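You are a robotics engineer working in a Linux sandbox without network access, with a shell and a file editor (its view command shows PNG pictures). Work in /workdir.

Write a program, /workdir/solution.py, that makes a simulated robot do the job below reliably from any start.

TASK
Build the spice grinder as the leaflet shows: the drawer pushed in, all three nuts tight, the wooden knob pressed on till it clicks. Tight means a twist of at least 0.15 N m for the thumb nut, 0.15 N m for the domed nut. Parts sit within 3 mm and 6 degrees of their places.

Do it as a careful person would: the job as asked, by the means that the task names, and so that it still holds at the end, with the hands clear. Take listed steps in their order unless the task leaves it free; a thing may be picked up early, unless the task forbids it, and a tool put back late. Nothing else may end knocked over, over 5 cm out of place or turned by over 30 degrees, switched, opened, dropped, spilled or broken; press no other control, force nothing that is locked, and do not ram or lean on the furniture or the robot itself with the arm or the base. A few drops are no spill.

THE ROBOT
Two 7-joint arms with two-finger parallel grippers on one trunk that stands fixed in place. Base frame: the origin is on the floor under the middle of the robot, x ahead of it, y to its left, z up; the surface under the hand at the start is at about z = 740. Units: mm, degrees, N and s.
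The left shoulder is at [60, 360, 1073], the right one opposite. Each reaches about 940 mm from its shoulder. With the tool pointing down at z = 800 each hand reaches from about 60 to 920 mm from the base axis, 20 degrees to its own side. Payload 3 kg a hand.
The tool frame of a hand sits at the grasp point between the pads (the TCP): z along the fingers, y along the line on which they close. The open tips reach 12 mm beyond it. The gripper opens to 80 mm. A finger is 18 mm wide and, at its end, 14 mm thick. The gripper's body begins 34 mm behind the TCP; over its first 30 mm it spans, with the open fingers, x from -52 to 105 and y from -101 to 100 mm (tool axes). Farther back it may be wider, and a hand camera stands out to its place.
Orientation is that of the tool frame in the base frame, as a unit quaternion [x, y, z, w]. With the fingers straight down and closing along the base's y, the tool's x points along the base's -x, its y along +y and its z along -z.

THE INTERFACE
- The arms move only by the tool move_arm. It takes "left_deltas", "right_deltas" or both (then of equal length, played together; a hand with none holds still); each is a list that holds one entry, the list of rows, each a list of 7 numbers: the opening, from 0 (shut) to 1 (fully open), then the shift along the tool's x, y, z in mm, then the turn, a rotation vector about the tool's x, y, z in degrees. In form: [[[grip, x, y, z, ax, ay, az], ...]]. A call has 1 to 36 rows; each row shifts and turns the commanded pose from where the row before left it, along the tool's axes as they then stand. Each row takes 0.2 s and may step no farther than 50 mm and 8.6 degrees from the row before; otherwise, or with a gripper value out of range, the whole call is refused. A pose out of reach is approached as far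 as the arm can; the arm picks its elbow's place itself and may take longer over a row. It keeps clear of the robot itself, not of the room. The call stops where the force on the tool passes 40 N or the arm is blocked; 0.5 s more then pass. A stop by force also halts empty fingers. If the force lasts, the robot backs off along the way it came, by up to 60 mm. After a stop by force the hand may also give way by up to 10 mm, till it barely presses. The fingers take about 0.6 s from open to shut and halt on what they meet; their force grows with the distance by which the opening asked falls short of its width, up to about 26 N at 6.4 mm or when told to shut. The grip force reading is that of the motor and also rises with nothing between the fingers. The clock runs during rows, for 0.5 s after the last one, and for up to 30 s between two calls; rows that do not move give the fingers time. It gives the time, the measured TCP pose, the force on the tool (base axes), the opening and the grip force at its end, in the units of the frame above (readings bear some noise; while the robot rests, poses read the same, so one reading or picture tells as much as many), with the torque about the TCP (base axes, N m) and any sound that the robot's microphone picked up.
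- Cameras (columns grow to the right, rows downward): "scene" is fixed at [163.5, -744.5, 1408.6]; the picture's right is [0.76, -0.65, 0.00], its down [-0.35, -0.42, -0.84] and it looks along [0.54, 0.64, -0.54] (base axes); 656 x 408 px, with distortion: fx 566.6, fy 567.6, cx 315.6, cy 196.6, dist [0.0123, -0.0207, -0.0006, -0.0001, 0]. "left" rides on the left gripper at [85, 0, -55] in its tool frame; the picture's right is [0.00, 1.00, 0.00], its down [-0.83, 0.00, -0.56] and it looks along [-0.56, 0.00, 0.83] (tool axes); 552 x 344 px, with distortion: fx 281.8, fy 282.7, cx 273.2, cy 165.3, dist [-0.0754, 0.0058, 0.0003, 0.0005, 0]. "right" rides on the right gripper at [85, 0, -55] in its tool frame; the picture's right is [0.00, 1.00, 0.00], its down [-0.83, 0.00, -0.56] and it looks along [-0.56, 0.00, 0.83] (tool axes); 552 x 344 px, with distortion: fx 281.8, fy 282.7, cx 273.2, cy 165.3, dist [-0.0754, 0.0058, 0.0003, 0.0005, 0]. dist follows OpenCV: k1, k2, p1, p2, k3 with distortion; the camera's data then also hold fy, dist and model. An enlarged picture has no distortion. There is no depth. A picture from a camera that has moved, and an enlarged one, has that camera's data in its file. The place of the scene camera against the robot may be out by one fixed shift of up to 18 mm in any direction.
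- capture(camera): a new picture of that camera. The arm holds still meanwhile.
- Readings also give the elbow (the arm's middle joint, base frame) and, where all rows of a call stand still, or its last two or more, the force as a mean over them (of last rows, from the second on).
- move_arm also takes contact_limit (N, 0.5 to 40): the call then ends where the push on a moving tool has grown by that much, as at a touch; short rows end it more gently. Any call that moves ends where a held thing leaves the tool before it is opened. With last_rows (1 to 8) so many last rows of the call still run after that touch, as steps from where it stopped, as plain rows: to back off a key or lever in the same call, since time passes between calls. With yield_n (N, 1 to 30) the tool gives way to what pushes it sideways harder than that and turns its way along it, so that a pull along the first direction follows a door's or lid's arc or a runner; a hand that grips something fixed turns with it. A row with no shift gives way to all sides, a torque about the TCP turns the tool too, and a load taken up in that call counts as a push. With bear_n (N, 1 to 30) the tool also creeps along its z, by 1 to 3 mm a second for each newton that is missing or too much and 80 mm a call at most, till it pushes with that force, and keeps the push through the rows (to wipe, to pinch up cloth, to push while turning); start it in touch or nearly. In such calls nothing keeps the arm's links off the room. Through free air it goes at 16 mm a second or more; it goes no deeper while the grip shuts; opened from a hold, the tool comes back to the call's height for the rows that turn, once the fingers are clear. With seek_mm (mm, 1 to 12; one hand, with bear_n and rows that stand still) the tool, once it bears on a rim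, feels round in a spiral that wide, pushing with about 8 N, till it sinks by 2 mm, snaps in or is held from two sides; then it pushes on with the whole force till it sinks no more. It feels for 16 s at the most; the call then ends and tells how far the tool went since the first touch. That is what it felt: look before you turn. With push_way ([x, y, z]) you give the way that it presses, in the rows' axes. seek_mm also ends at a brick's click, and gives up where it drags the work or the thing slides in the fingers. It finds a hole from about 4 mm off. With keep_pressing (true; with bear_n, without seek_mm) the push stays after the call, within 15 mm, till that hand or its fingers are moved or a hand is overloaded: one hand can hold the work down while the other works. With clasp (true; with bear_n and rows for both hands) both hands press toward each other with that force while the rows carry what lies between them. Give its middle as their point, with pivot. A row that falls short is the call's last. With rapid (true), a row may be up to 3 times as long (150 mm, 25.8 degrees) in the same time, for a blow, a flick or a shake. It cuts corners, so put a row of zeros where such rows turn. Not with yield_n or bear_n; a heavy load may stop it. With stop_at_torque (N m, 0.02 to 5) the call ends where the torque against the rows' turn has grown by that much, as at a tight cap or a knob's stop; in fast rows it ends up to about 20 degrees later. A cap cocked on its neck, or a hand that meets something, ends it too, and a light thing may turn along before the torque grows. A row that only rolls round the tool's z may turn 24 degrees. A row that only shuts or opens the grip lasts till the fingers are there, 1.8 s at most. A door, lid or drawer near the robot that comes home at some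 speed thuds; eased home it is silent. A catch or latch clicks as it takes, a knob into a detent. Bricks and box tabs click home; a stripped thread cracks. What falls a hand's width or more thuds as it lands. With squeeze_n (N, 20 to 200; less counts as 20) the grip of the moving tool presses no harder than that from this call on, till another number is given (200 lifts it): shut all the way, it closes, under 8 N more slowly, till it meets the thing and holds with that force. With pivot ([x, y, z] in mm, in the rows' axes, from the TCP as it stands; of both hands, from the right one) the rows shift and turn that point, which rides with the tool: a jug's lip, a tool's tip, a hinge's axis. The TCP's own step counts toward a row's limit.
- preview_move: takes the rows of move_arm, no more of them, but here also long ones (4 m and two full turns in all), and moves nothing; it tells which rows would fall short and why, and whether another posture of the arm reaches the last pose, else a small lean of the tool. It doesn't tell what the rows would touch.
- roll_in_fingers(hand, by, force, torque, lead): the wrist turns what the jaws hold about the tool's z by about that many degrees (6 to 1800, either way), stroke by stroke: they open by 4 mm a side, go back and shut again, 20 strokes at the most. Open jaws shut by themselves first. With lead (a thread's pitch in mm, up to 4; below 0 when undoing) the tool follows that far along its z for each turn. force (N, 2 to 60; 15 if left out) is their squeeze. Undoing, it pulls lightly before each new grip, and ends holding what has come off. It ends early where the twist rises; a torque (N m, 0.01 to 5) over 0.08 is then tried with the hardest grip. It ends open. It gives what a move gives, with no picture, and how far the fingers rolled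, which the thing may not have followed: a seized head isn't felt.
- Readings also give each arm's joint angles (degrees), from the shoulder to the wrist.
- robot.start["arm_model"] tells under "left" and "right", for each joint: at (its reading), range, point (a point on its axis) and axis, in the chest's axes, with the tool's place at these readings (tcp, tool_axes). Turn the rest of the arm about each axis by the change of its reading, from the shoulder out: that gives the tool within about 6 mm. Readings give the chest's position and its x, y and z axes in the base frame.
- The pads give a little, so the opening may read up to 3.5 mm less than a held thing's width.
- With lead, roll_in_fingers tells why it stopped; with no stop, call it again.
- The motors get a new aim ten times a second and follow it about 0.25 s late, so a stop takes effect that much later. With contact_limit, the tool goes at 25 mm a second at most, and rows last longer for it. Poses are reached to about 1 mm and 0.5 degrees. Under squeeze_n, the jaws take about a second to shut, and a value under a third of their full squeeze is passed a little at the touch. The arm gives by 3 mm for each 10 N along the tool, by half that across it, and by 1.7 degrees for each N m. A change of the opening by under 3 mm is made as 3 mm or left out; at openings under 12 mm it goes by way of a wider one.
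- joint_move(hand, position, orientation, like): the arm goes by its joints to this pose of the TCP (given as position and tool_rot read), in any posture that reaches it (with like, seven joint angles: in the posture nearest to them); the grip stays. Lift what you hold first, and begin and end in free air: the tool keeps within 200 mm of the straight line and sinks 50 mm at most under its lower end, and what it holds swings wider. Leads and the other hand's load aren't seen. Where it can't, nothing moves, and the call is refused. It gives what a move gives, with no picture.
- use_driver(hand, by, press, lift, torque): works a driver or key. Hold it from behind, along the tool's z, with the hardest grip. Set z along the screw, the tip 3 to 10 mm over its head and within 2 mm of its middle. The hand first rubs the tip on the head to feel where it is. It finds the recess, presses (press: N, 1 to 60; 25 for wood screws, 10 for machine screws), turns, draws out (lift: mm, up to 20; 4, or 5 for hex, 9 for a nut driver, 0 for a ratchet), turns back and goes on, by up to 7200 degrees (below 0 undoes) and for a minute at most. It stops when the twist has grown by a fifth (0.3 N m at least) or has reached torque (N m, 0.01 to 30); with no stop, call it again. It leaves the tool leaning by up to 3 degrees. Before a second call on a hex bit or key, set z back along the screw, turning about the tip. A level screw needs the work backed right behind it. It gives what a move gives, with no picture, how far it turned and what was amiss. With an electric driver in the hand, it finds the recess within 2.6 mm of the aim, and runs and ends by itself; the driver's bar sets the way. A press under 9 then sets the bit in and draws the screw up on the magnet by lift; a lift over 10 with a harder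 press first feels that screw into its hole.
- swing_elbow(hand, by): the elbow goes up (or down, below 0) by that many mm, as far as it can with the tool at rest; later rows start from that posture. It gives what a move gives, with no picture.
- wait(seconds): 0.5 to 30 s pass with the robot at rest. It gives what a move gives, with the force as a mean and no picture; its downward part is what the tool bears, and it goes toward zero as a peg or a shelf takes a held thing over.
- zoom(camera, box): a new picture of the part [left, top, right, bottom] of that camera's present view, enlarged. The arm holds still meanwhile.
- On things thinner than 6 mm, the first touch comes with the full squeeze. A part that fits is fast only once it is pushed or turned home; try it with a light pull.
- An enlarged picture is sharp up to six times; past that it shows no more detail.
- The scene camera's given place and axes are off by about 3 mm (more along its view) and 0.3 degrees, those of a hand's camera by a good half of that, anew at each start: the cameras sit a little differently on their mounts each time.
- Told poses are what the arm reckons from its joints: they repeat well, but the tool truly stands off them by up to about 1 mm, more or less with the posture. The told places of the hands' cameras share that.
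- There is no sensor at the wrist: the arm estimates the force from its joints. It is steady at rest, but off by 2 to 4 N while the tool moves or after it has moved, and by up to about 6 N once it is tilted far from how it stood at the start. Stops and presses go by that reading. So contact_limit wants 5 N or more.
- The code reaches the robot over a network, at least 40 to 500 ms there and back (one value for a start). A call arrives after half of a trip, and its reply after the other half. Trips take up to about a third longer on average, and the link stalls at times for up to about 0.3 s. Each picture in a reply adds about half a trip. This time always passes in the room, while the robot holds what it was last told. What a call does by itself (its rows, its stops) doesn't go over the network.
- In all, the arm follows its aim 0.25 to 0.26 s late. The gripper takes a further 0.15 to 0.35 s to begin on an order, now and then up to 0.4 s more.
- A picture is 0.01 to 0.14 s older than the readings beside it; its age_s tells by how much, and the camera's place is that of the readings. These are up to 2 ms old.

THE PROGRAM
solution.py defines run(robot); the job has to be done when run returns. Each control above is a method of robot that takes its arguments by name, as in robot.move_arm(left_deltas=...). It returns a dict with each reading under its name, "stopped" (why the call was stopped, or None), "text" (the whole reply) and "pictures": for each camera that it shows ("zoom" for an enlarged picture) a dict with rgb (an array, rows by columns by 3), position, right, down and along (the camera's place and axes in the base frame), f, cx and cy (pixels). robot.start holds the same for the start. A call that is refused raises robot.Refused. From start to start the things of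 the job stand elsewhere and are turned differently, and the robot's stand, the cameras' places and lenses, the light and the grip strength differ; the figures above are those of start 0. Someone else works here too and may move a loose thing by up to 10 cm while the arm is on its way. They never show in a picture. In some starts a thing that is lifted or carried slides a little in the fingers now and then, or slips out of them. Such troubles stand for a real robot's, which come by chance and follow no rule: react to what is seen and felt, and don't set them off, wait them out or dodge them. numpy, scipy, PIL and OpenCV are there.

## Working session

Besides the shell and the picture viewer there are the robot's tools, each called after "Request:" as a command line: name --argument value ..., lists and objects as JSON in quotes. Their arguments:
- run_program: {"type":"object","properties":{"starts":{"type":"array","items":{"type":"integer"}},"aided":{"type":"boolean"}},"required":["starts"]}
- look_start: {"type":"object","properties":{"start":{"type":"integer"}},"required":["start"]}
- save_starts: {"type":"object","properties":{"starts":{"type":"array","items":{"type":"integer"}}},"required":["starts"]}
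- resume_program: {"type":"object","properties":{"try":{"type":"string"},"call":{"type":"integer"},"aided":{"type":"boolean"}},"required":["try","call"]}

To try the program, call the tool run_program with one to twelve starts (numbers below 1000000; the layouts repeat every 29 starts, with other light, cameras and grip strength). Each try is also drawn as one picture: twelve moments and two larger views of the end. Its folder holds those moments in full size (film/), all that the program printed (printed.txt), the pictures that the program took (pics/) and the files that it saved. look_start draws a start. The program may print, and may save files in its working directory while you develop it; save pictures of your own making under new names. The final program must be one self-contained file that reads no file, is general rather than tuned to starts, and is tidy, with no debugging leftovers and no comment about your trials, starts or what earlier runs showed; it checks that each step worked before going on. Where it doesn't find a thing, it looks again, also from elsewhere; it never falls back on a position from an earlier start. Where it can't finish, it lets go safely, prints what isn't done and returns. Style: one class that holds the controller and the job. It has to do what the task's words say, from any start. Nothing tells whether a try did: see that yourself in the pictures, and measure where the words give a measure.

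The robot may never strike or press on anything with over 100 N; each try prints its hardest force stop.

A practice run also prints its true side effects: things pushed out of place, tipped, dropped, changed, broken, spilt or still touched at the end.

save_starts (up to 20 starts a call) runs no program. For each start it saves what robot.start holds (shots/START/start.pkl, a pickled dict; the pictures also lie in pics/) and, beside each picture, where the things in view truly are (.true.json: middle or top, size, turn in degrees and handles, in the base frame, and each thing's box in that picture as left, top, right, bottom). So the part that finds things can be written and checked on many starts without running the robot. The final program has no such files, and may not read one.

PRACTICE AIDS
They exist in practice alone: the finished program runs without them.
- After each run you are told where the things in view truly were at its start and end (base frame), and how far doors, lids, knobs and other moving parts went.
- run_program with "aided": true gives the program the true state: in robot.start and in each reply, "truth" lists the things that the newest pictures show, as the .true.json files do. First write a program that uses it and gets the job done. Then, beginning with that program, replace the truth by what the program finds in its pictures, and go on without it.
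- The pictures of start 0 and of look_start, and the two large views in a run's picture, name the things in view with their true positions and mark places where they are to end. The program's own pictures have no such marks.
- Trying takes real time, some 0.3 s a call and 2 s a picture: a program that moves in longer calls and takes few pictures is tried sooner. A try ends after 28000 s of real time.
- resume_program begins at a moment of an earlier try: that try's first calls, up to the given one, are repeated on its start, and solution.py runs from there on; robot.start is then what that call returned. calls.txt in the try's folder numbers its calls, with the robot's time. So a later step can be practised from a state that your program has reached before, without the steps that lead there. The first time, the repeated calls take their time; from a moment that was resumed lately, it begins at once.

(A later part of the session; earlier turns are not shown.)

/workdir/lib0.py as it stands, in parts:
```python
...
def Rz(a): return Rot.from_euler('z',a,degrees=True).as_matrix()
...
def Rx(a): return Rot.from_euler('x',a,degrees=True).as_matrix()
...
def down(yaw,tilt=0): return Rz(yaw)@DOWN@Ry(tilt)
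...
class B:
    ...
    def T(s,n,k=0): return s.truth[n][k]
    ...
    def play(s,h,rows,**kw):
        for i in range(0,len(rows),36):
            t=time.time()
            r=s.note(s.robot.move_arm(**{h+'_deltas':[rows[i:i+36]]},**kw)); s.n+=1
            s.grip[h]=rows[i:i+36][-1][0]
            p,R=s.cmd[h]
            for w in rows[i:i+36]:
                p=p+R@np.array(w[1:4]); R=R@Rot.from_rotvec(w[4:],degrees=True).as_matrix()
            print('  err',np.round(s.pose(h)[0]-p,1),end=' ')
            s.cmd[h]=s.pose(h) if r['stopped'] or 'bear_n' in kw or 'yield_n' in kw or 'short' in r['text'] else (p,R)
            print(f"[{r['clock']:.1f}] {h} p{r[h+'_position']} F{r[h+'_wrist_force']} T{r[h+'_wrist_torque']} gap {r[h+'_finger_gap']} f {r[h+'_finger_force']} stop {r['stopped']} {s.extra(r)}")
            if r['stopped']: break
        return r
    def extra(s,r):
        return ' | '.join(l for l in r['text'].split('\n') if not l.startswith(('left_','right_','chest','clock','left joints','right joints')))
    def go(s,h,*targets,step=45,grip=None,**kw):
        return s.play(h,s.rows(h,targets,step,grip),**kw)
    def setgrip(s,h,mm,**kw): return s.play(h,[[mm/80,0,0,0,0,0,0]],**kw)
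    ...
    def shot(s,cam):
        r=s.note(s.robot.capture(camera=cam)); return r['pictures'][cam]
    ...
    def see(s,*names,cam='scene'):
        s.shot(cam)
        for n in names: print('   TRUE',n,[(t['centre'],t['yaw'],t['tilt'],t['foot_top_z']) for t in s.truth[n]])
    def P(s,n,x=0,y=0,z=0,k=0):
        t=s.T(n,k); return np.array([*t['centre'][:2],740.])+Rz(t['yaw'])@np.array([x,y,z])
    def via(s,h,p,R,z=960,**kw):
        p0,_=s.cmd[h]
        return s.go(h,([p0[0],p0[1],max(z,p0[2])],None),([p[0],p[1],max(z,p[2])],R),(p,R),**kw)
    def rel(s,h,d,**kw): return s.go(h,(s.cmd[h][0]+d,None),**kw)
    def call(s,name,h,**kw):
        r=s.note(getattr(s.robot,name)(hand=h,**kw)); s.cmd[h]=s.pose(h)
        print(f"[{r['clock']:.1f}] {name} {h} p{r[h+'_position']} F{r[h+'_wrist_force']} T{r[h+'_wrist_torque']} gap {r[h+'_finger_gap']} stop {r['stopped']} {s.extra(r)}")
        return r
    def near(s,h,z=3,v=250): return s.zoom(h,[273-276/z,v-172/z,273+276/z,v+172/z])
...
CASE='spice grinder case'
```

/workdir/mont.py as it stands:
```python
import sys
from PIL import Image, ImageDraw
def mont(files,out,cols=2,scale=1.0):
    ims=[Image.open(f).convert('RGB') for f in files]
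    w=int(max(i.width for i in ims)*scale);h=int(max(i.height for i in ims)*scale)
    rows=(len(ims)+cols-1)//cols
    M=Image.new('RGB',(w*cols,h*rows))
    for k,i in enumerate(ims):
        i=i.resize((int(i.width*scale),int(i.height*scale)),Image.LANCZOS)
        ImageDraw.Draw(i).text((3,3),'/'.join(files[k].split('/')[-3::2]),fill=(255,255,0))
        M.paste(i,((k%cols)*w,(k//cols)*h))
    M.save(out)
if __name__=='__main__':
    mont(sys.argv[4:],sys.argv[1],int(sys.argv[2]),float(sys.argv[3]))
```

View /workdir/m1.png

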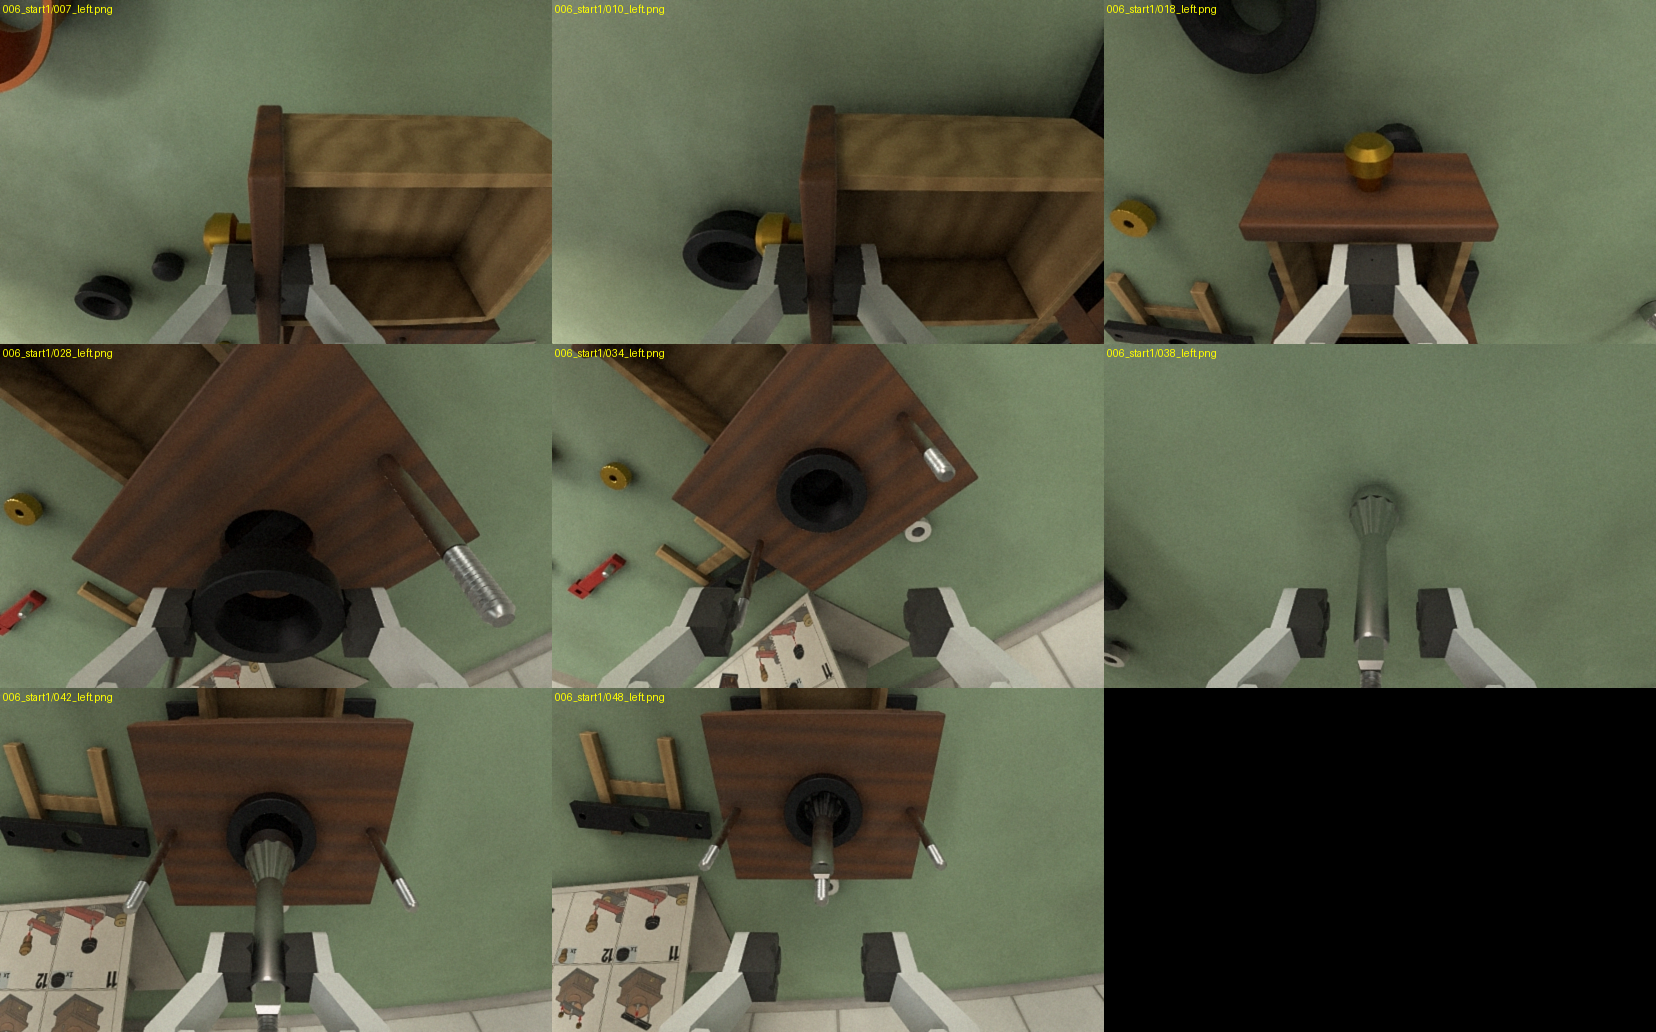

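```bash
cd /workdir; tail -3 runs/006_start1/calls.txt; python - <<'E'
s=open('lib0.py').read()
s=s.replace("""        return ' | '.join(l for l in r['text'].split('\\n') if not l.startswith(('left_','right_','chest','clock','left joints','right joints')))""","""        return ' | '.join(l[:300] for l in r['text'].split('\\n') if not l.startswith(('left_','right_','chest','clock','left joints','right joints','stops so','stopped in')))""")
s=s.replace("stop {r['stopped']} {s.extra(r)}","{(r['stopped'] or '')[:75]} {s.extra(r)}")
open('lib0.py','w').write(s)
E
cat > e1.py <<'E'
def run(robot):
    b=B(robot); h='left'; b.shot('scene'); b.go(h,([600,300,1050],down(0)));b.shot(h)
    cy=b.T(CASE)['yaw']; N='copper hopper'
    c=b.P(N); R=down(0)@Rx(29.5); print(R[:,2])
    out=-np.array([R[0,2],R[1,2],0]); out/=np.linalg.norm(out)
    g=out*43.5+Z*36.5
    b.via(h,c+g-R[:,2]*30,R,grip=0.25,z=880); b.go(h,(c+g,R),step=10); b.setgrip(h,0); b.rel(h,Z*50); b.see(N); b.shot(h)
    a=cy-90-np.degrees(np.arctan2(out[1],out[0])); a=(a+180)%360-180; print(a)
    b.via(h,b.P(CASE,0,0,82+25)+Rz(a)@g,Rz(a)@R,z=975); b.see(N); b.shot(h)
    b.rel(h,-Z*30,step=5,contact_limit=8); b.see(N); b.setgrip(h,16); b.rel(h,-b.cmd[h][1][:,2]*40); b.see(N)
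    b.go(h,([600,200,1000],down(0)),([450,400,1050],down(0)))
    h='right'; N='iron bridge'; y=b.T(N)['yaw']
    b.via(h,b.P(N,29,0,60),down(y),grip=0.55,z=900); b.rel(h,-Z*37,step=10); b.setgrip(h,0); b.rel(h,Z*50); b.see(N); b.shot(h)
    b.via(h,b.P(CASE,29,0,147+13+5),down(cy),z=950); b.see(N); b.shot(h)
    b.rel(h,-Z*32,step=4,contact_limit=8); b.see(N); b.shot(h)
E
cat lib0.py e1.py > solution.py
```

```text
42 47.1 s move_arm
43 47.1 s capture
44 47.2 s capture
```

Request:
resume_program --try "006_start1" --call 44 --aided true

```text
start 1: the program ran to its end; ended at 81 s after 30 calls; force stops 2, the hardest at 43 N; side effects: grinder bridge is still touched; picture: runs/007_start1/film.png
truly, at the start (base frame, mm): spice grinder case middle [707.0, 21.0, 813.0], turned -96.0 degrees; grinder drawer middle [674.0, 173.0, 762.0], turned -89.0 degrees; grinding ring middle [474.0, 0.0, 751.0], turned 90.0 degrees; cone shaft middle [759.0, 292.0, 791.0], turned -108.0 degrees; copper hopper middle [505.0, 264.0, 761.0], turned 15.0 degrees; iron bridge middle [729.0, -166.0, 754.0], turned -102.0 degrees; white bushing middle [835.0, 12.0, 747.0], turned -68.0 degrees; notched collar middle [745.0, -362.0, 744.0], turned 55.0 degrees; red crank middle [596.0, -285.0, 752.0], turned 74.0 degrees; thumb nut middle [529.0, -314.0, 747.0], turned 17.0 degrees; thumb nut middle [579.0, -118.0, 747.0], turned 94.0 degrees; domed nut middle [546.0, 50.0, 749.0], turned 24.0 degrees; wooden knob middle [504.0, -146.0, 754.0], turned -142.0 degrees; grinder parts rest middle [702.0, -160.0, 745.0], turned -102.0 degrees; leaflet middle [909.0, -348.0, 873.0], turned -90.0 degrees
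truly, at the end (base frame, mm): spice grinder case middle [707.0, 21.0, 813.0], turned -96.0 degrees; grinder drawer middle [598.0, 34.0, 779.0], turned -98.0 degrees; grinding ring middle [707.0, 21.0, 821.0], turned 45.0 degrees; cone shaft middle [706.0, 21.0, 861.0], turned -96.0 degrees; copper hopper middle [707.0, 21.0, 843.0], turned 99.0 degrees; iron bridge middle [707.0, 21.0, 873.0], turned -96.0 degrees; white bushing middle [835.0, 12.0, 747.0], turned -68.0 degrees; notched collar middle [745.0, -362.0, 744.0], turned 55.0 degrees; red crank middle [596.0, -285.0, 752.0], turned 74.0 degrees; thumb nut middle [529.0, -314.0, 747.0], turned 17.0 degrees; thumb nut middle [579.0, -118.0, 747.0], turned 94.0 degrees; domed nut middle [546.0, 50.0, 749.0], turned 24.0 degrees; wooden knob middle [504.0, -146.0, 754.0], turned -142.0 degrees; grinder parts rest middle [702.0, -160.0, 745.0], turned -103.0 degrees; leaflet middle [909.0, -348.0, 873.0], turned -90.0 degrees
 0.3] [49.5] left p[601.0, 301.0, 1050.3] F[1.8, -1.7, -0.8] T[0.07, 0.08, 0.02] gap 30.1 f 0.1  
[ 0.         -0.49242356 -0.8703557 ]
  err [0.  0.8 1. ] [52.1] left p[505.0, 323.1, 803.6] F[-0.2, -1.6, 1.3] T[0.2, 0.17, 0.22] gap 19.8 f 0.1  
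  err [0.5 0.2 0. ] [53.3] left p[505.5, 307.7, 776.5] F[-0.2, -0.8, 2.0] T[0.07, 0.14, 0.15] gap 19.8 f 0.0  
  err [0.3 0.9 0.8] [54.4] left p[505.3, 308.4, 777.3] F[-1.1, 0.3, 2.7] T[-0.03, -0.15, 0.34] gap 3.8 f 43.2  
  err [0.  1.  0.5] [55.4] left p[505.0, 308.5, 827.0] F[-0.6, -1.5, -1.1] T[-0.04, 0.14, 0.22] gap 3.8 f 43.5  
   TRUE copper hopper [([505.0, 266.0, 811.0], 15.0, 1, [789.0, 832.0])]
84.0
  err [-0.2  0.8  0.6] [59.7] left p[663.5, 26.3, 884.1] F[-0.5, 1.1, -1.4] T[0.01, -0.09, 0.22] gap 3.8 f 43.0  
   TRUE copper hopper [([707.0, 22.0, 868.0], 99.0, 1, [846.0, 890.0])]
  err [ 0.4 -0.1  5.2] [61.9] left p[664.1, 25.4, 858.7] F[-0.9, 0.5, -0.2] T[-0.03, -0.01, 0.16] gap 3.8 f 42.9 stopped in row 6 (left hand): the force on the tool changed by as much as w 
   TRUE copper hopper [([707.0, 21.0, 843.0], 99.0, 0, [822.0, 864.0])]
  err [-0.8  0.6 -0.1] [63.1] left p[663.3, 26.0, 858.6] F[-0.3, 0.2, -0.9] T[-0.05, -0.06, 0.16] gap 15.7 f 0.1  
  err [ 0.1  0.8 -0.7] [63.9] left p[644.4, 28.5, 892.7] F[0.7, 0.2, -1.1] T[-0.11, -0.09, 0.1] gap 15.7 f 0.0  
   TRUE copper hopper [([707.0, 21.0, 843.0], 99.0, 0, [822.0, 864.0])]
  err [ 0.8 -0.9  2.5] [68.1] left p[450.8, 399.1, 1052.5] F[0.4, 0.3, -1.0] T[-0.26, -0.13, 0.0] gap 15.7 f 0.0  
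  err [0.4 0.1 0.4] [72.5] right p[723.4, -194.3, 800.4] F[0.8, -1.1, -0.4] T[-0.11, 0.09, 0.06] gap 44.2 f 0.0  
  err [0.  0.4 0.1] [73.8] right p[723.0, -194.0, 763.1] F[0.6, 1.4, 2.1] T[-0.09, 0.22, 0.17] gap 44.2 f 0.1  
  err [0.1 0.2 0.2] [75.1] right p[723.1, -194.2, 763.2] F[0.0, 0.3, 2.5] T[-0.03, 0.26, 0.06] gap 27.5 f 43.1  
  err [-0.4 -0.4 -0.5] [76.2] right p[722.6, -194.8, 812.5] F[1.0, -0.9, -1.6] T[-0.01, 0.18, -0.26] gap 27.5 f 42.5  
   TRUE iron bridge [([729.0, -166.0, 803.0], -102.0, 0, [799.0, 807.0])]
  err [0.2 0.6 1.1] [79.0] right p[704.2, -7.2, 906.1] F[-0.3, 0.1, 0.0] T[-0.13, 0.01, -0.03] gap 27.5 f 43.0  
   TRUE iron bridge [([707.0, 22.0, 897.0], -96.0, 0, [892.0, 901.0])]
  err [-0.2 -0.1 10.2] [81.1] right p[703.8, -7.9, 883.2] F[2.6, -0.1, -1.6] T[0.01, 0.17, 0.12] gap 27.5 f 42.4 stopped in row 7 (right hand): the force on the tool changed by as much as  
   TRUE iron bridge [([707.0, 21.0, 873.0], -96.0, 1, [869.0, 878.0])]
```

```bash
cd /workdir; P=$(ls -d runs/* | tail -1); echo $P; head -c 1200 $P/printed.txt; python mont.py m1.png 3 1 $(ls $P/pics/*_{left,right}.png | sort | tail -n 5) $(ls $P/pics/*_scene.png | tail -1)
```

```text
runs/007_start1
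  err [1.  1.  0.3] [49.5] left p[601.0, 301.0, 1050.3] F[1.8, -1.7, -0.8] T[0.07, 0.08, 0.02] gap 30.1 f 0.1  
[ 0.         -0.49242356 -0.8703557 ]
  err [0.  0.8 1. ] [52.1] left p[505.0, 323.1, 803.6] F[-0.2, -1.6, 1.3] T[0.2, 0.17, 0.22] gap 19.8 f 0.1  
  err [0.5 0.2 0. ] [53.3] left p[505.5, 307.7, 776.5] F[-0.2, -0.8, 2.0] T[0.07, 0.14, 0.15] gap 19.8 f 0.0  
  err [0.3 0.9 0.8] [54.4] left p[505.3, 308.4, 777.3] F[-1.1, 0.3, 2.7] T[-0.03, -0.15, 0.34] gap 3.8 f 43.2  
  err [0.  1.  0.5] [55.4] left p[505.0, 308.5, 827.0] F[-0.6, -1.5, -1.1] T[-0.04, 0.14, 0.22] gap 3.8 f 43.5  
   TRUE copper hopper [([505.0, 266.0, 811.0], 15.0, 1, [789.0, 832.0])]
84.0
  err [-0.2  0.8  0.6] [59.7] left p[663.5, 26.3, 884.1] F[-0.5, 1.1, -1.4] T[0.01, -0.09, 0.22] gap 3.8 f 43.0  
   TRUE copper hopper [([707.0, 22.0, 868.0], 99.0, 1, [846.0, 890.0])]
  err [ 0.4 -0.1  5.2] [61.9] left p[664.1, 25.4, 858.7] F[-0.9, 0.5, -0.2] T[-0.03, -0.01, 0.16] gap 3.8 f 42.9 stopped in row 6 (left hand): the force on the tool changed by as much as w 
   TRUE copper hopper [([707.0, 21.0, 843.0], 99.0, 0, [822.0, 864.0])]
  err [-0.8  0.6 -0.1] [63.1] left p[663.3, 26.0, 858.6] F[-0.3, 0.2, -0.9] T[
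```

View /workdir/m1.png

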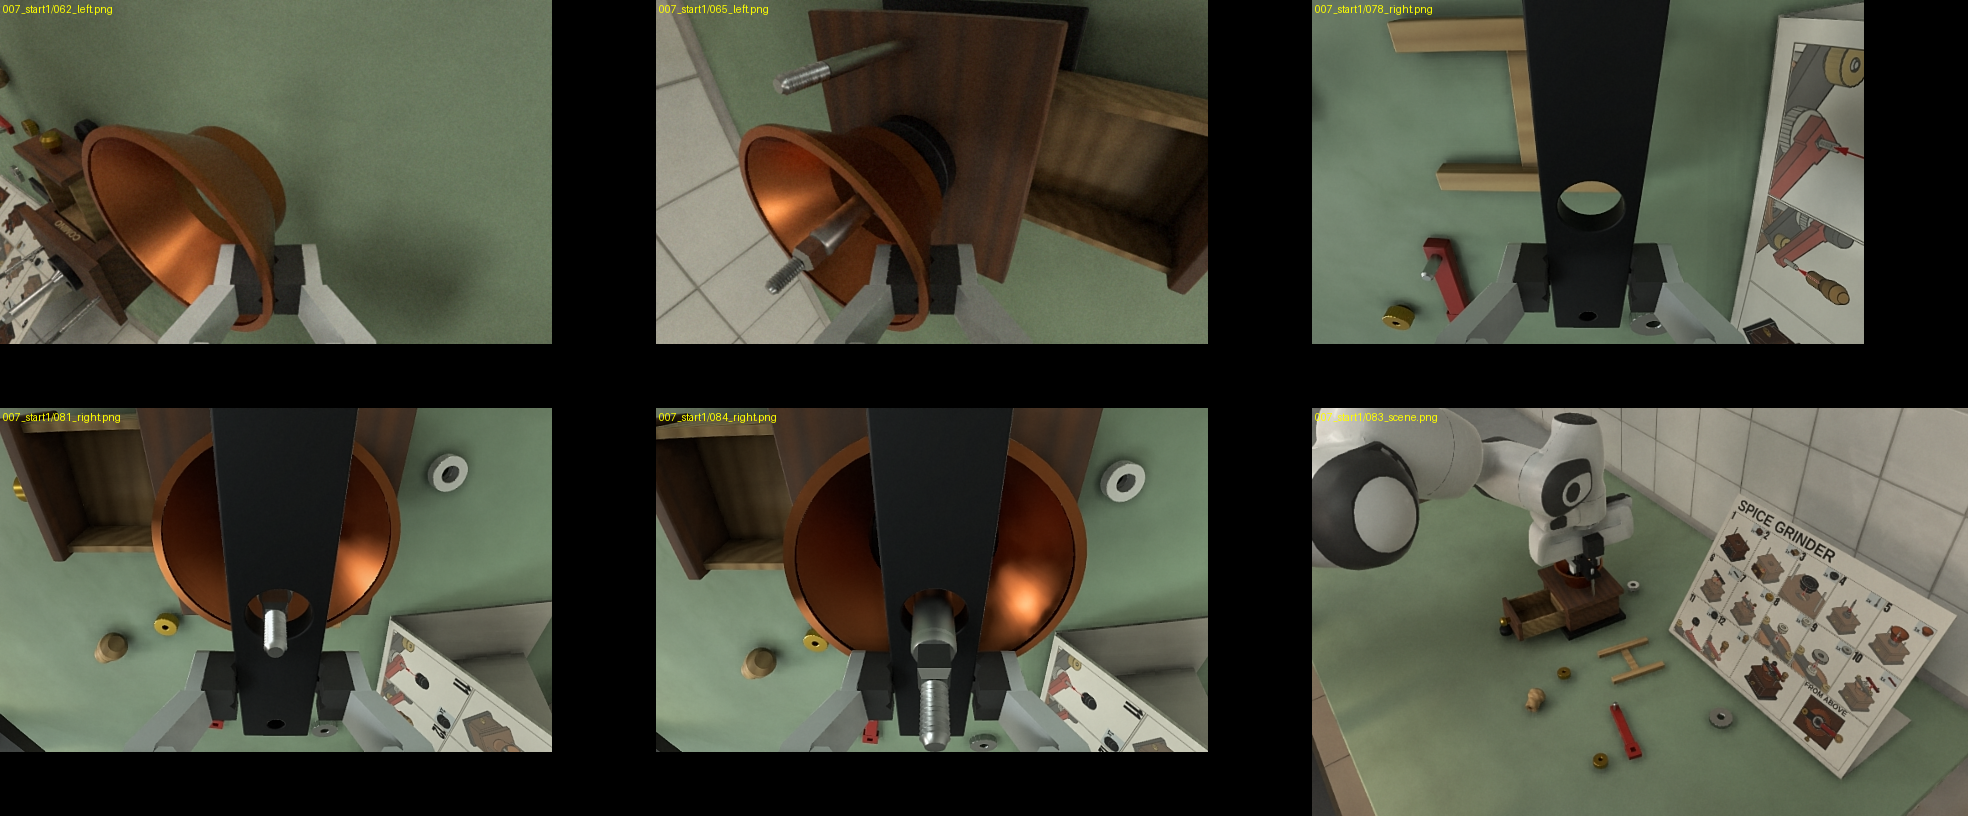

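```bash
cd /workdir; tail -1 runs/007_start1/calls.txt; cat > e1.py <<'E'
def run(robot):
    b=B(robot); h='right'; b.shot('scene')
    cy=b.T(CASE)['yaw']; N='iron bridge'
    b.setgrip(h,40); b.rel(h,Z*60); b.see(N)
    N='thumb nut'
    b.via(h,np.array([579,-118,785]),down(0),grip=0.5,z=950); b.rel(h,-Z*30,step=10); b.setgrip(h,0)
    b.via(h,b.P(CASE,60,0,147+15+6),down(0),z=950); b.near(h,2.5)
    b.rel(h,-Z*16,step=3,contact_limit=6); b.see(N); b.near(h,2.5)
    t=time.time()
    for i in range(4):
        r=b.call('roll_in_fingers',h,by=1800,force=15,torque=0.25,lead=1.0); print(time.time()-t); b.see(N);
        if i==0: b.near(h,2.5)
E
cat lib0.py e1.py > solution.py
```

```text
74 81.2 s capture
```

Request:
resume_program --try "007_start1" --call 74 --aided true

```text
start 1: the program ran to its end; ended at 283 s after 21 calls; force stops 0; side effects: none; picture: runs/008_start1/film.png
truly, at the start (base frame, mm): spice grinder case middle [707.0, 21.0, 813.0], turned -96.0 degrees; grinder drawer middle [674.0, 173.0, 762.0], turned -89.0 degrees; grinding ring middle [474.0, 0.0, 751.0], turned 90.0 degrees; cone shaft middle [759.0, 292.0, 791.0], turned -108.0 degrees; copper hopper middle [505.0, 264.0, 761.0], turned 15.0 degrees; iron bridge middle [729.0, -166.0, 754.0], turned -102.0 degrees; white bushing middle [835.0, 12.0, 747.0], turned -68.0 degrees; notched collar middle [745.0, -362.0, 744.0], turned 55.0 degrees; red crank middle [596.0, -285.0, 752.0], turned 74.0 degrees; thumb nut middle [529.0, -314.0, 747.0], turned 17.0 degrees; thumb nut middle [579.0, -118.0, 747.0], turned 94.0 degrees; domed nut middle [546.0, 50.0, 749.0], turned 24.0 degrees; wooden knob middle [504.0, -146.0, 754.0], turned -142.0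 degrees; grinder parts rest middle [702.0, -160.0, 745.0], turned -102.0 degrees; leaflet middle [909.0, -348.0, 873.0], turned -90.0 degrees
truly, at the end (base frame, mm): spice grinder case middle [707.0, 21.0, 813.0], turned -96.0 degrees; grinder drawer middle [599.0, 34.0, 778.0], turned -98.0 degrees; grinding ring middle [707.0, 21.0, 821.0], turned 45.0 degrees; cone shaft middle [706.0, 20.0, 861.0], turned -96.0 degrees; copper hopper middle [706.0, 21.0, 844.0], turned 99.0 degrees; iron bridge middle [707.0, 20.0, 869.0], turned -96.0 degrees; white bushing middle [835.0, 12.0, 747.0], turned -68.0 degrees; notched collar middle [745.0, -362.0, 744.0], turned 55.0 degrees; red crank middle [596.0, -285.0, 752.0], turned 74.0 degrees; thumb nut middle [529.0, -314.0, 747.0], turned 17.0 degrees; thumb nut middle [700.0, -39.0, 878.0], turned 179.0 degrees; domed nut middle [546.0, 50.0, 749.0], turned 24.0 degrees; wooden knob middle [504.0, -146.0, 754.0], turned -142.0 degrees; grinder parts rest middle [702.0, -160.0, 745.0], turned -103.0 degrees; leaflet middle [909.0, -348.0, 873.0], turned -90.0 degrees
  err [0.1 0.1 0.2] [82.5] right p[703.8, -7.7, 883.2] F[0.5, -0.3, 0.5] T[0.16, 0.09, 0.11] gap 39.7 f 0.1  
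  err [ 0.4 -0.5  0.2] [83.5] right p[704.1, -8.3, 943.2] F[0.8, 0.4, -0.5] T[0.07, 0.2, 0.07] gap 39.7 f 0.0  
   TRUE iron bridge [([708.0, 22.0, 868.0], -96.0, 0, [864.0, 872.0])]
  err [-0.4  0.3  1. ] [87.5] right p[578.6, -117.7, 786.0] F[0.6, -0.2, 0.0] T[0.07, 0.21, -0.01] gap 39.7 f 0.0  
  err [-0.6  0.3 -0.2] [88.7] right p[578.4, -117.7, 754.8] F[-0.1, 0.7, 1.6] T[-0.04, -0.06, 0.19] gap 39.7 f 0.0  
  err [-0.6  0.2 -0.2] [89.8] right p[578.4, -117.8, 754.8] F[-0.1, 0.6, 1.6] T[-0.04, -0.06, 0.2] gap 23.0 f 43.0  
  err [ 0.2 -0.1  0.8] [92.5] right p[700.9, -38.8, 908.8] F[0.0, -0.6, 1.0] T[0.26, -0.01, -0.02] gap 23.0 f 42.8  
  err [-0.5  0.1  1.2] [94.3] right p[700.2, -38.6, 893.2] F[-2.6, 0.3, 2.3] T[-0.17, -0.05, 0.16] gap 23.0 f 43.2  
   TRUE thumb nut [([529.0, -314.0, 747.0], 17.0, 0, [740.0, 754.0]), ([701.0, -39.0, 885.0], 94.0, 0, [878.0, 892.0])]
[158.1] roll_in_fingers right p[700.9, -38.9, 890.8] F[0.7, -0.6, 0.4] T[0.18, 0.01, 0.0] gap 36.2  fingers rolled: 990.0 | strokes: 7
44.92652726173401
   TRUE thumb nut [([529.0, -314.0, 747.0], 17.0, 0, [740.0, 754.0]), ([701.0, -39.0, 882.0], -175.0, 0, [875.0, 889.0])]
[222.1] roll_in_fingers right p[700.5, -39.1, 887.9] F[-0.3, -0.7, -1.2] T[0.19, -0.07, 0.09] gap 36.8  fingers rolled: 900.0 | strokes: 6
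89.987957239151
   TRUE thumb nut [([529.0, -314.0, 747.0], 17.0, 0, [740.0, 754.0]), ([700.0, -39.0, 880.0], 20.0, 0, [873.0, 887.0])]
[270.3] roll_in_fingers right p[700.3, -39.2, 887.0] F[-0.2, -0.1, 1.0] T[0.14, 0.16, 0.01] gap 34.9 the twist at the wrist rose to the torque asked for fingers rolled: 506.0 | strokes: 5 | stopped: the twist at the wrist rose to the torque asked for
123.91308212280273
   TRUE thumb nut [([529.0, -314.0, 747.0], 17.0, 0, [740.0, 754.0]), ([700.0, -39.0, 878.0], -165.0, 0, [871.0, 885.0])]
[283.3] roll_in_fingers right p[700.3, -39.1, 887.0] F[0.0, -0.1, -1.0] T[0.09, -0.01, 0.08] gap 34.9 the twist at the wrist rose to the torque asked for fingers rolled: 2.0 | strokes: 2 | stopped: the twist at the wrist rose to the torque asked for
134.12607979774475
   TRUE thumb nut [([529.0, -314.0, 747.0], 17.0, 0, [740.0, 754.0]), ([700.0, -39.0, 878.0], 179.0, 0, [871.0, 885.0])]
```

```bash
cd /workdir; tail -1 runs/008_start1/calls.txt; cat > e1.py <<'E'
def run(robot):
    b=B(robot); h='right'; b.grip[h]=35/80; b.shot('scene')
    cy=b.T(CASE)['yaw']; b.rel(h,Z*70); b.near(h,2,170)
    N='thumb nut'
    b.via(h,np.array([529,-314,785]),down(0),grip=0.5,z=950); b.rel(h,-Z*30,step=10); b.setgrip(h,0)
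    b.via(h,b.P(CASE,-60,0,147+15+6),down(90),z=950); print(b.r['right_joint angles'])
    b.rel(h,-Z*20,step=3,contact_limit=6); b.see(N)
    b.setgrip(h,32)
    t=time.time()
    for i in range(12):
        rows=[[0,0,0,0,0,0,0]]+[[0,0,0,24/360,0,0,24]]*11
        r=b.play(h,rows,stop_at_torque=0.12,squeeze_n=20); print(b.r['right_joint angles'],time.time()-t)
        if r['stopped']: break
        r=b.play(h,[[.4,0,0,0,0,0,0]]+[[.4,0,0,0,0,0,-24]]*11)
        if i%3==0: b.see(N)
    b.see(N)
    b.setgrip(h,32,squeeze_n=200)
    b.call('roll_in_fingers',h,by=720,force=15,torque=0.3,lead=1.0); b.see(N,'iron bridge','copper hopper',CASE)
    b.grip[h]=35/80; b.rel(h,Z*70)
    for N,zb,g,w in (('white bushing',126,17,26),('notched collar',141,14,40)):
        R=down(0)
        if N[0]=='w': R=down(0,0); R=Rot.from_rotvec(np.array([0.45,-0.89,0])*20,degrees=True).as_matrix()@down(27)
        b.via(h,b.P(N,0,0,45),R,grip=(w+16)/80,z=960); b.rel(h,-Z*(45-g),step=10); b.setgrip(h,0)
        b.via(h,b.P(CASE,0,0,177+g),R,z=970); b.near(h,2); b.see(N)
        b.go(h,(b.P(CASE,0,0,zb+g-4),None),step=4,contact_limit=7); b.see(N); b.setgrip(h,w+10); b.rel(h,Z*60); b.see(N)
    N='red crank'; y=b.T(N)['yaw']
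    b.via(h,b.P(N,-20,0,45),down(y),grip=30/80,z=960); b.rel(h,-Z*(45-13.5),step=10); b.setgrip(h,0); b.rel(h,Z*210)
    b.go(h,(b.P(CASE,23,0,230),down(y-90)),(b.P(CASE,23,0,230),down(cy)),(b.P(CASE,23,0,177+13.5),None)); b.near(h,2); b.see(N,'cone shaft')
    b.go(h,(b.P(CASE,23,0,150+13.5-3),None),step=4,contact_limit=7); b.see(N); b.setgrip(h,28); b.rel(h,Z*60); b.see(N); b.near(h,2,170)
E
cat lib0.py e1.py > solution.py
```

```text
95 283.4 s capture
```

Request:
resume_program --try "008_start1" --call 95 --aided true

```text
start 1: the program ran to its end; ended at 401 s after 51 calls; force stops 1, the hardest at 40 N; side effects: none; picture: runs/009_start1/film.png
truly, at the start (base frame, mm): spice grinder case middle [707.0, 21.0, 813.0], turned -96.0 degrees; grinder drawer middle [674.0, 173.0, 762.0], turned -89.0 degrees; grinding ring middle [474.0, 0.0, 751.0], turned 90.0 degrees; cone shaft middle [759.0, 292.0, 791.0], turned -108.0 degrees; copper hopper middle [505.0, 264.0, 761.0], turned 15.0 degrees; iron bridge middle [729.0, -166.0, 754.0], turned -102.0 degrees; white bushing middle [835.0, 12.0, 747.0], turned -68.0 degrees; notched collar middle [745.0, -362.0, 744.0], turned 55.0 degrees; red crank middle [596.0, -285.0, 752.0], turned 74.0 degrees; thumb nut middle [529.0, -314.0, 747.0], turned 17.0 degrees; thumb nut middle [579.0, -118.0, 747.0], turned 94.0 degrees; domed nut middle [546.0, 50.0, 749.0], turned 24.0 degrees; wooden knob middle [504.0, -146.0, 754.0], turned -142.0 degrees; grinder parts rest middle [702.0, -160.0, 745.0], turned -102.0 degrees; leaflet middle [909.0, -348.0, 873.0], turned -90.0 degrees
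truly, at the end (base frame, mm): spice grinder case middle [706.0, 21.0, 813.0], turned -96.0 degrees; grinder drawer middle [600.0, 34.0, 773.0], turned -98.0 degrees; grinding ring middle [706.0, 21.0, 821.0], turned 45.0 degrees; cone shaft middle [706.0, 21.0, 861.0], turned -96.0 degrees; copper hopper middle [706.0, 21.0, 844.0], turned 99.0 degrees; iron bridge middle [707.0, 20.0, 869.0], turned -96.0 degrees; white bushing middle [835.0, 12.0, 747.0], turned -68.0 degrees; notched collar middle [706.0, 21.0, 877.0], turned 53.0 degrees; red crank middle [700.0, -23.0, 901.0], turned -97.0 degrees; thumb nut middle [713.0, 80.0, 883.0], turned 108.0 degrees; thumb nut middle [700.0, -39.0, 878.0], turned 179.0 degrees; domed nut middle [546.0, 50.0, 749.0], turned 24.0 degrees; wooden knob middle [504.0, -146.0, 754.0], turned -142.0 degrees; grinder parts rest middle [702.0, -160.0, 745.0], turned -103.0 degrees; leaflet middle [909.0, -348.0, 873.0], turned -90.0 degrees
 [-0.3  0.1 -0.9] [366.3] right p[706.4, 20.9, 986.9] F[0.5, 0.4, -1.6] T[-0.11, -0.08, -0.01] gap 35.8 f 0.1  
   TRUE white bushing [([835.0, 12.0, 747.0], -68.0, 0, [740.0, 755.0])]
  err [-1.  -1.   0.4] [370.1] right p[744.0, -363.0, 785.4] F[0.7, -0.3, 0.3] T[0.13, -0.04, 0.04] gap 56.0 f 0.1  
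  err [-1.6 -0.4 -0.5] [371.4] right p[743.4, -362.4, 753.5] F[1.6, -0.5, 1.0] T[0.12, 0.07, 0.2] gap 56.0 f 0.0  
  err [-1.7 -0.4 -0.7] [372.6] right p[743.3, -362.4, 753.3] F[1.6, -0.6, 1.1] T[0.12, 0.08, 0.2] gap 38.7 f 43.2  
  err [-0.4 -0.4 -1.1] [376.9] right p[705.6, 20.6, 929.9] F[-0.1, -0.8, -1.0] T[0.13, 0.19, 0.13] gap 38.7 f 43.0  
   TRUE notched collar [([707.0, 21.0, 921.0], 54.0, 0, [916.0, 925.0])]
  err [ 0.   0.7 -0.5] [380.6] right p[706.0, 21.7, 890.5] F[0.0, -1.0, -1.2] T[0.14, -0.15, 0.2] gap 38.7 f 43.4  
   TRUE notched collar [([707.0, 22.0, 881.0], 54.0, 0, [877.0, 886.0])]
  err [ 0.   0.7 -0.5] [382.0] right p[706.0, 21.7, 890.5] F[0.3, -0.8, -1.0] T[0.13, -0.16, 0.19] gap 49.9 f 0.1  
  err [-0.5  0.3  0.2] [382.9] right p[705.5, 21.3, 951.2] F[0.6, -1.2, -0.3] T[0.15, -0.1, 0.26] gap 49.9 f 0.1  
   TRUE notched collar [([706.0, 21.0, 877.0], 54.0, 2, [872.0, 883.0])]
  err [-1.2  0.4  0.3] [386.7] right p[589.3, -303.8, 785.3] F[0.5, -0.2, -0.9] T[0.01, -0.09, 0.07] gap 29.8 f 0.1  
  err [-1.3  0.7  0.2] [388.1] right p[589.2, -303.5, 753.7] F[0.6, -0.5, 0.5] T[0.01, 0.18, 0.16] gap 29.8 f 0.1  
  err [-1.3  0.7  0. ] [389.2] right p[589.2, -303.5, 753.5] F[0.4, 0.4, 0.6] T[-0.03, 0.14, 0.09] gap 15.0 f 42.8  
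  err [-1.4  0.7 -0.6] [390.8] right p[589.1, -303.5, 962.9] F[0.2, -1.1, -1.4] T[-0.04, -0.01, -0.04] gap 15.0 f 43.0  
  err [-0.3  1.  -1.5] [396.3] right p[703.3, -0.9, 929.0] F[-0.1, -0.8, -0.3] T[0.07, 0.02, 0.07] gap 15.0 f 43.0  
   TRUE red crank [([701.0, -21.0, 928.0], -96.0, 0, [915.0, 941.0])]
   TRUE cone shaft [([706.0, 21.0, 861.0], -96.0, 0, [810.0, 913.0])]
  err [0.4 0.8 4.2] [398.9] right p[704.0, -1.1, 904.7] F[1.4, -0.8, 1.1] T[0.07, 0.05, 0.18] gap 15.0 f 43.8 stopped in row 8 (right hand): the force on the tool changed by as much as  
   TRUE red crank [([701.0, -21.0, 903.0], -97.0, 0, [891.0, 916.0])]
  err [-1.   0.6  0.1] [400.1] right p[703.0, -0.5, 904.8] F[1.4, -0.5, 0.4] T[0.11, 0.08, 0.14] gap 28.2 f 0.1  
  err [-0.7  0.  -0.9] [401.1] right p[703.3, -1.1, 963.8] F[1.9, 0.1, -1.5] T[0.07, 0.05, 0.16] gap 28.2 f 0.1  
   TRUE red crank [([700.0, -23.0, 901.0], -97.0, 5, [884.0, 917.0])]
```

```bash
cd /workdir; P=$(ls -d runs/* | tail -1); echo $P; head -c 5200 $P/printed.txt; python mont.py m1.png 3 1 $(ls $P/pics/*_zoom.png | sort | tail -n 5) $(ls $P/pics/*_scene.png | tail -1)
```

```text
runs/009_start1
  err [-0.1 -0.4 -0.2] [284.4] right p[700.2, -39.5, 956.7] F[1.8, -1.1, -1.4] T[0.13, 0.14, 0.05] gap 34.9 f 0.0  
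  err [-0.4 -0.7 -0. ] [288.3] right p[528.6, -314.7, 785.0] F[-0.7, -0.2, -0.5] T[0.11, -0.14, 0.03] gap 40.0 f 0.1  
  err [-0.7 -0.3 -0.4] [289.4] right p[528.3, -314.3, 754.6] F[0.7, 0.6, 0.6] T[-0.04, -0.01, 0.22] gap 40.0 f 0.0  
  err [-0.4 -0.  -0.3] [290.6] right p[528.6, -314.0, 754.7] F[0.7, 0.1, 0.0] T[0.06, -0.01, 0.24] gap 21.8 f 42.6  
  err [-0.1 -0.2 -0.5] [294.9] right p[713.2, 80.5, 907.5] F[0.5, 0.1, -1.0] T[-0.02, 0.18, 0.09] gap 21.8 f 43.0  
[30.3, 57.7, 6.9, 53.3, -6.1, 69.2, -53.6]
  err [ 0.3 -1.   5.3] [297.0] right p[713.6, 79.7, 893.3] F[0.4, -0.4, 0.7] T[0.01, 0.38, 0.27] gap 21.8 f 42.8 stopped in row 7 (right hand): the force on the tool changed by as much as  
   TRUE thumb nut [([713.0, 80.0, 885.0], 114.0, 0, [878.0, 892.0]), ([700.0, -39.0, 878.0], 179.0, 0, [871.0, 885.0])]
  err [ 0.4  0.9 -0.2] [298.2] right p[714.0, 80.6, 893.1] F[-0.1, 1.1, 0.5] T[-0.06, -0.03, -0.03] gap 31.7 f 0.0  
  err [-0.1  1.1  0.6] [300.0] right p[713.5, 80.8, 893.2] F[0.7, -1.4, 0.3] T[0.05, 0.12, 0.17] gap 21.8 f 16.7 stopped in row 3 (right hand): the torque grew by the amount asked; the com 
[30.4, 58.7, 6.7, 53.4, -6.0, 67.9, -50.2] 1.7780938148498535
   TRUE thumb nut [([713.0, 80.0, 885.0], 110.0, 0, [878.0, 892.0]), ([700.0, -39.0, 878.0], 179.0, 0, [871.0, 885.0])]
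  err [ 0.   0.  -0.1] [301.3] right p[713.5, 80.8, 893.1] F[0.6, -0.3, -0.4] T[0.03, -0.01, 0.04] gap 32.0 f 0.1  
[352.2] roll_in_fingers right p[713.7, 79.8, 890.8] F[1.7, 0.3, -0.6] T[-0.03, 0.21, 0.01] gap 34.9  fingers rolled: 720.0 | strokes: 6
   TRUE thumb nut [([713.0, 80.0, 883.0], 108.0, 0, [876.0, 890.0]), ([700.0, -39.0, 878.0], 179.0, 0, [871.0, 885.0])]
   TRUE iron bridge [([707.0, 20.0, 869.0], -96.0, 2, [863.0, 875.0])]
   TRUE copper hopper [([706.0, 21.0, 844.0], 99.0, 2, [821.0, 867.0])]
   TRUE spice grinder case [([706.0, 21.0, 813.0], -96.0, 0, [740.0, 887.0])]
  err [0.2 0.4 0. ] [353.3] right p[713.9, 80.2, 960.8] F[1.3, -1.1, -0.5] T[0.2, 0.02, 0.1] gap 34.9 f 0.0  
  err [-0.6 -0.5 23.8] [356.8] right p[834.4, 11.5, 808.8] F[-0.4, 0.6, 3.7] T[-0.32, 0.18, 0.02] gap 41.9 f 0.1 stopped in row 13 (right hand): the force on the tool passed its limit at 4 
  err [-3.7 -2.6 21.5] [357.9] right p[830.7, 8.9, 802.3] F[14.6, 7.4, 25.7] T[-1.31, 3.02, 0.05] gap 41.9 f 0.1  
  err [-4.2 -2.8 21.3] [359.6] right p[830.2, 8.7, 802.1] F[11.2, 4.0, 26.5] T[-1.29, 2.88, 0.23] gap 0.0 f 30.1  
  err [-0.5 -0.4 -0.1] [362.3] right p[705.5, 20.6, 933.9] F[1.4, -1.4, 0.1] T[0.02, 0.29, -0.17] gap 0.0 f 30.5  
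   TRUE white bushing [([835.0, 12.0, 747.0], -68.0, 0, [740.0, 755.0])]
  err [ 0.7 -0.2 48.8] [363.9] right p[706.7, 20.8, 927.8] F[0.1, 0.8, 1.0] T[-0.09, -0.05, 0.21] gap 0.0 f 30.9 stopped in row 5 (right hand): the force on the tool changed by as much as  
   TRUE white bushing [([835.0, 12.0, 747.0], -68.0, 0, [740.0, 755.0])]
  err [0. 0. 0.] [365.3] right p[706.7, 20.8, 927.8] F[0.7, 1.0, -0.1] T[-0.11, 0.0, 0.16] gap 35.8 f 0.0  
  err [-0.3  0.1 -0.9] [366.3] right p[706.4, 20.9, 986.9] F[0.5, 0.4, -1.6] T[-0.11, -0.08, -0.01] gap 35.8 f 0.1  
   TRUE white bushing [([835.0, 12.0, 747.0], -68.0, 0, [740.0, 755.0])]
  err [-1.  -1.   0.4] [370.1] right p[744.0, -363.0, 785.4] F[0.7, -0.3, 0.3] T[0.13, -0.04, 0.04] gap 56.0 f 0.1  
  err [-1.6 -0.4 -0.5] [371.4] right p[743.4, -362.4, 753.5] F[1.6, -0.5, 1.0] T[0.12, 0.07, 0.2] gap 56.0 f 0.0  
  err [-1.7 -0.4 -0.7] [372.6] right p[743.3, -362.4, 753.3] F[1.6, -0.6, 1.1] T[0.12, 0.08, 0.2] gap 38.7 f 43.2  
  err [-0.4 -0.4 -1.1] [376.9] right p[705.6, 20.6, 929.9] F[-0.1, -0.8, -1.0] T[0.13, 0.19, 0.13] gap 38.7 f 43.0  
   TRUE notched collar [([707.0, 21.0, 921.0], 54.0, 0, [916.0, 925.0])]
  err [ 0.   0.7 -0.5] [380.6] right p[706.0, 21.7, 890.5] F[0.0, -1.0, -1.2] T[0.14, -0.15, 0.2] gap 38.7 f 43.4  
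   TRUE notched collar [([707.0, 22.0, 881.0], 54.0, 0, [877.0, 886.0])]
  err [ 0.   0.7 -0.5] [382.0] right p[706.0, 21.7, 890.5] F[0.3, -0.8, -1.0] T[0.13, -0.16, 0.19] gap 49.9 f 0.1  
  err [-0.5  0.3  0.2] [382.9] right p[705.5, 21.3, 951.2] F[0.6, -1.2, -0.3] T[0.15, -0.1, 0.26] gap 49.9 f 0.1  
   TRUE notched collar [([706.0, 21.0, 877.0], 54.0, 2, [872.0, 883.0])]
  err [-1.2  0.4  0.3] [386.7] right p[589.3, -303.8, 785.3] F[0.5, -0.2, -0.9] T[0.01, -0.09, 0.07] gap 29.8 f 0.1  
  err [-1.3  0.7  0.2] [388.1] right p[589.2, -303.5, 753.7] F[0.6, -0.5, 0.5] T[0.01, 0.18, 0.16] gap 29.8 f 0.1  
  err [-1.3  0.7  0. ] [389.2] right p[589.2, -303.5, 753.5] F[0.4, 0.4, 0.6] T[-0.03, 0.14, 0.09] gap 15.0 f 42.8  
  err [-1.4  0.7 -0.6] [390.8] right p[589.1, -303.5, 962.9] F[0.2, -1.1, -1.4] T[-0.04, -0.01, -0.04] gap 15.0 f 43.0  
  err [-0.3  1.  -1.5] [396.3] right p[703.3, -0.9, 929.0] F[-0.1, -0.8, -0.3] T[0.07, 0.02, 0.07] gap 15.0 f 43.0  
   TRUE red crank [([701.0, -21.0, 928.0], -96.0, 0, [915.0, 941.0])]
   TRUE cone shaft [([706.0, 21.0, 861.0], -96.0, 0, [810.0, 913.0])]
  err [0.4 0.8 4.2] [398.9] right p[704.0, -1.1, 904.7] F[1.4, -0.8, 1.1] T[0.07, 0.05, 0.18] gap 15.0 f 43.8 stopped in row 8 (right hand): 
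```

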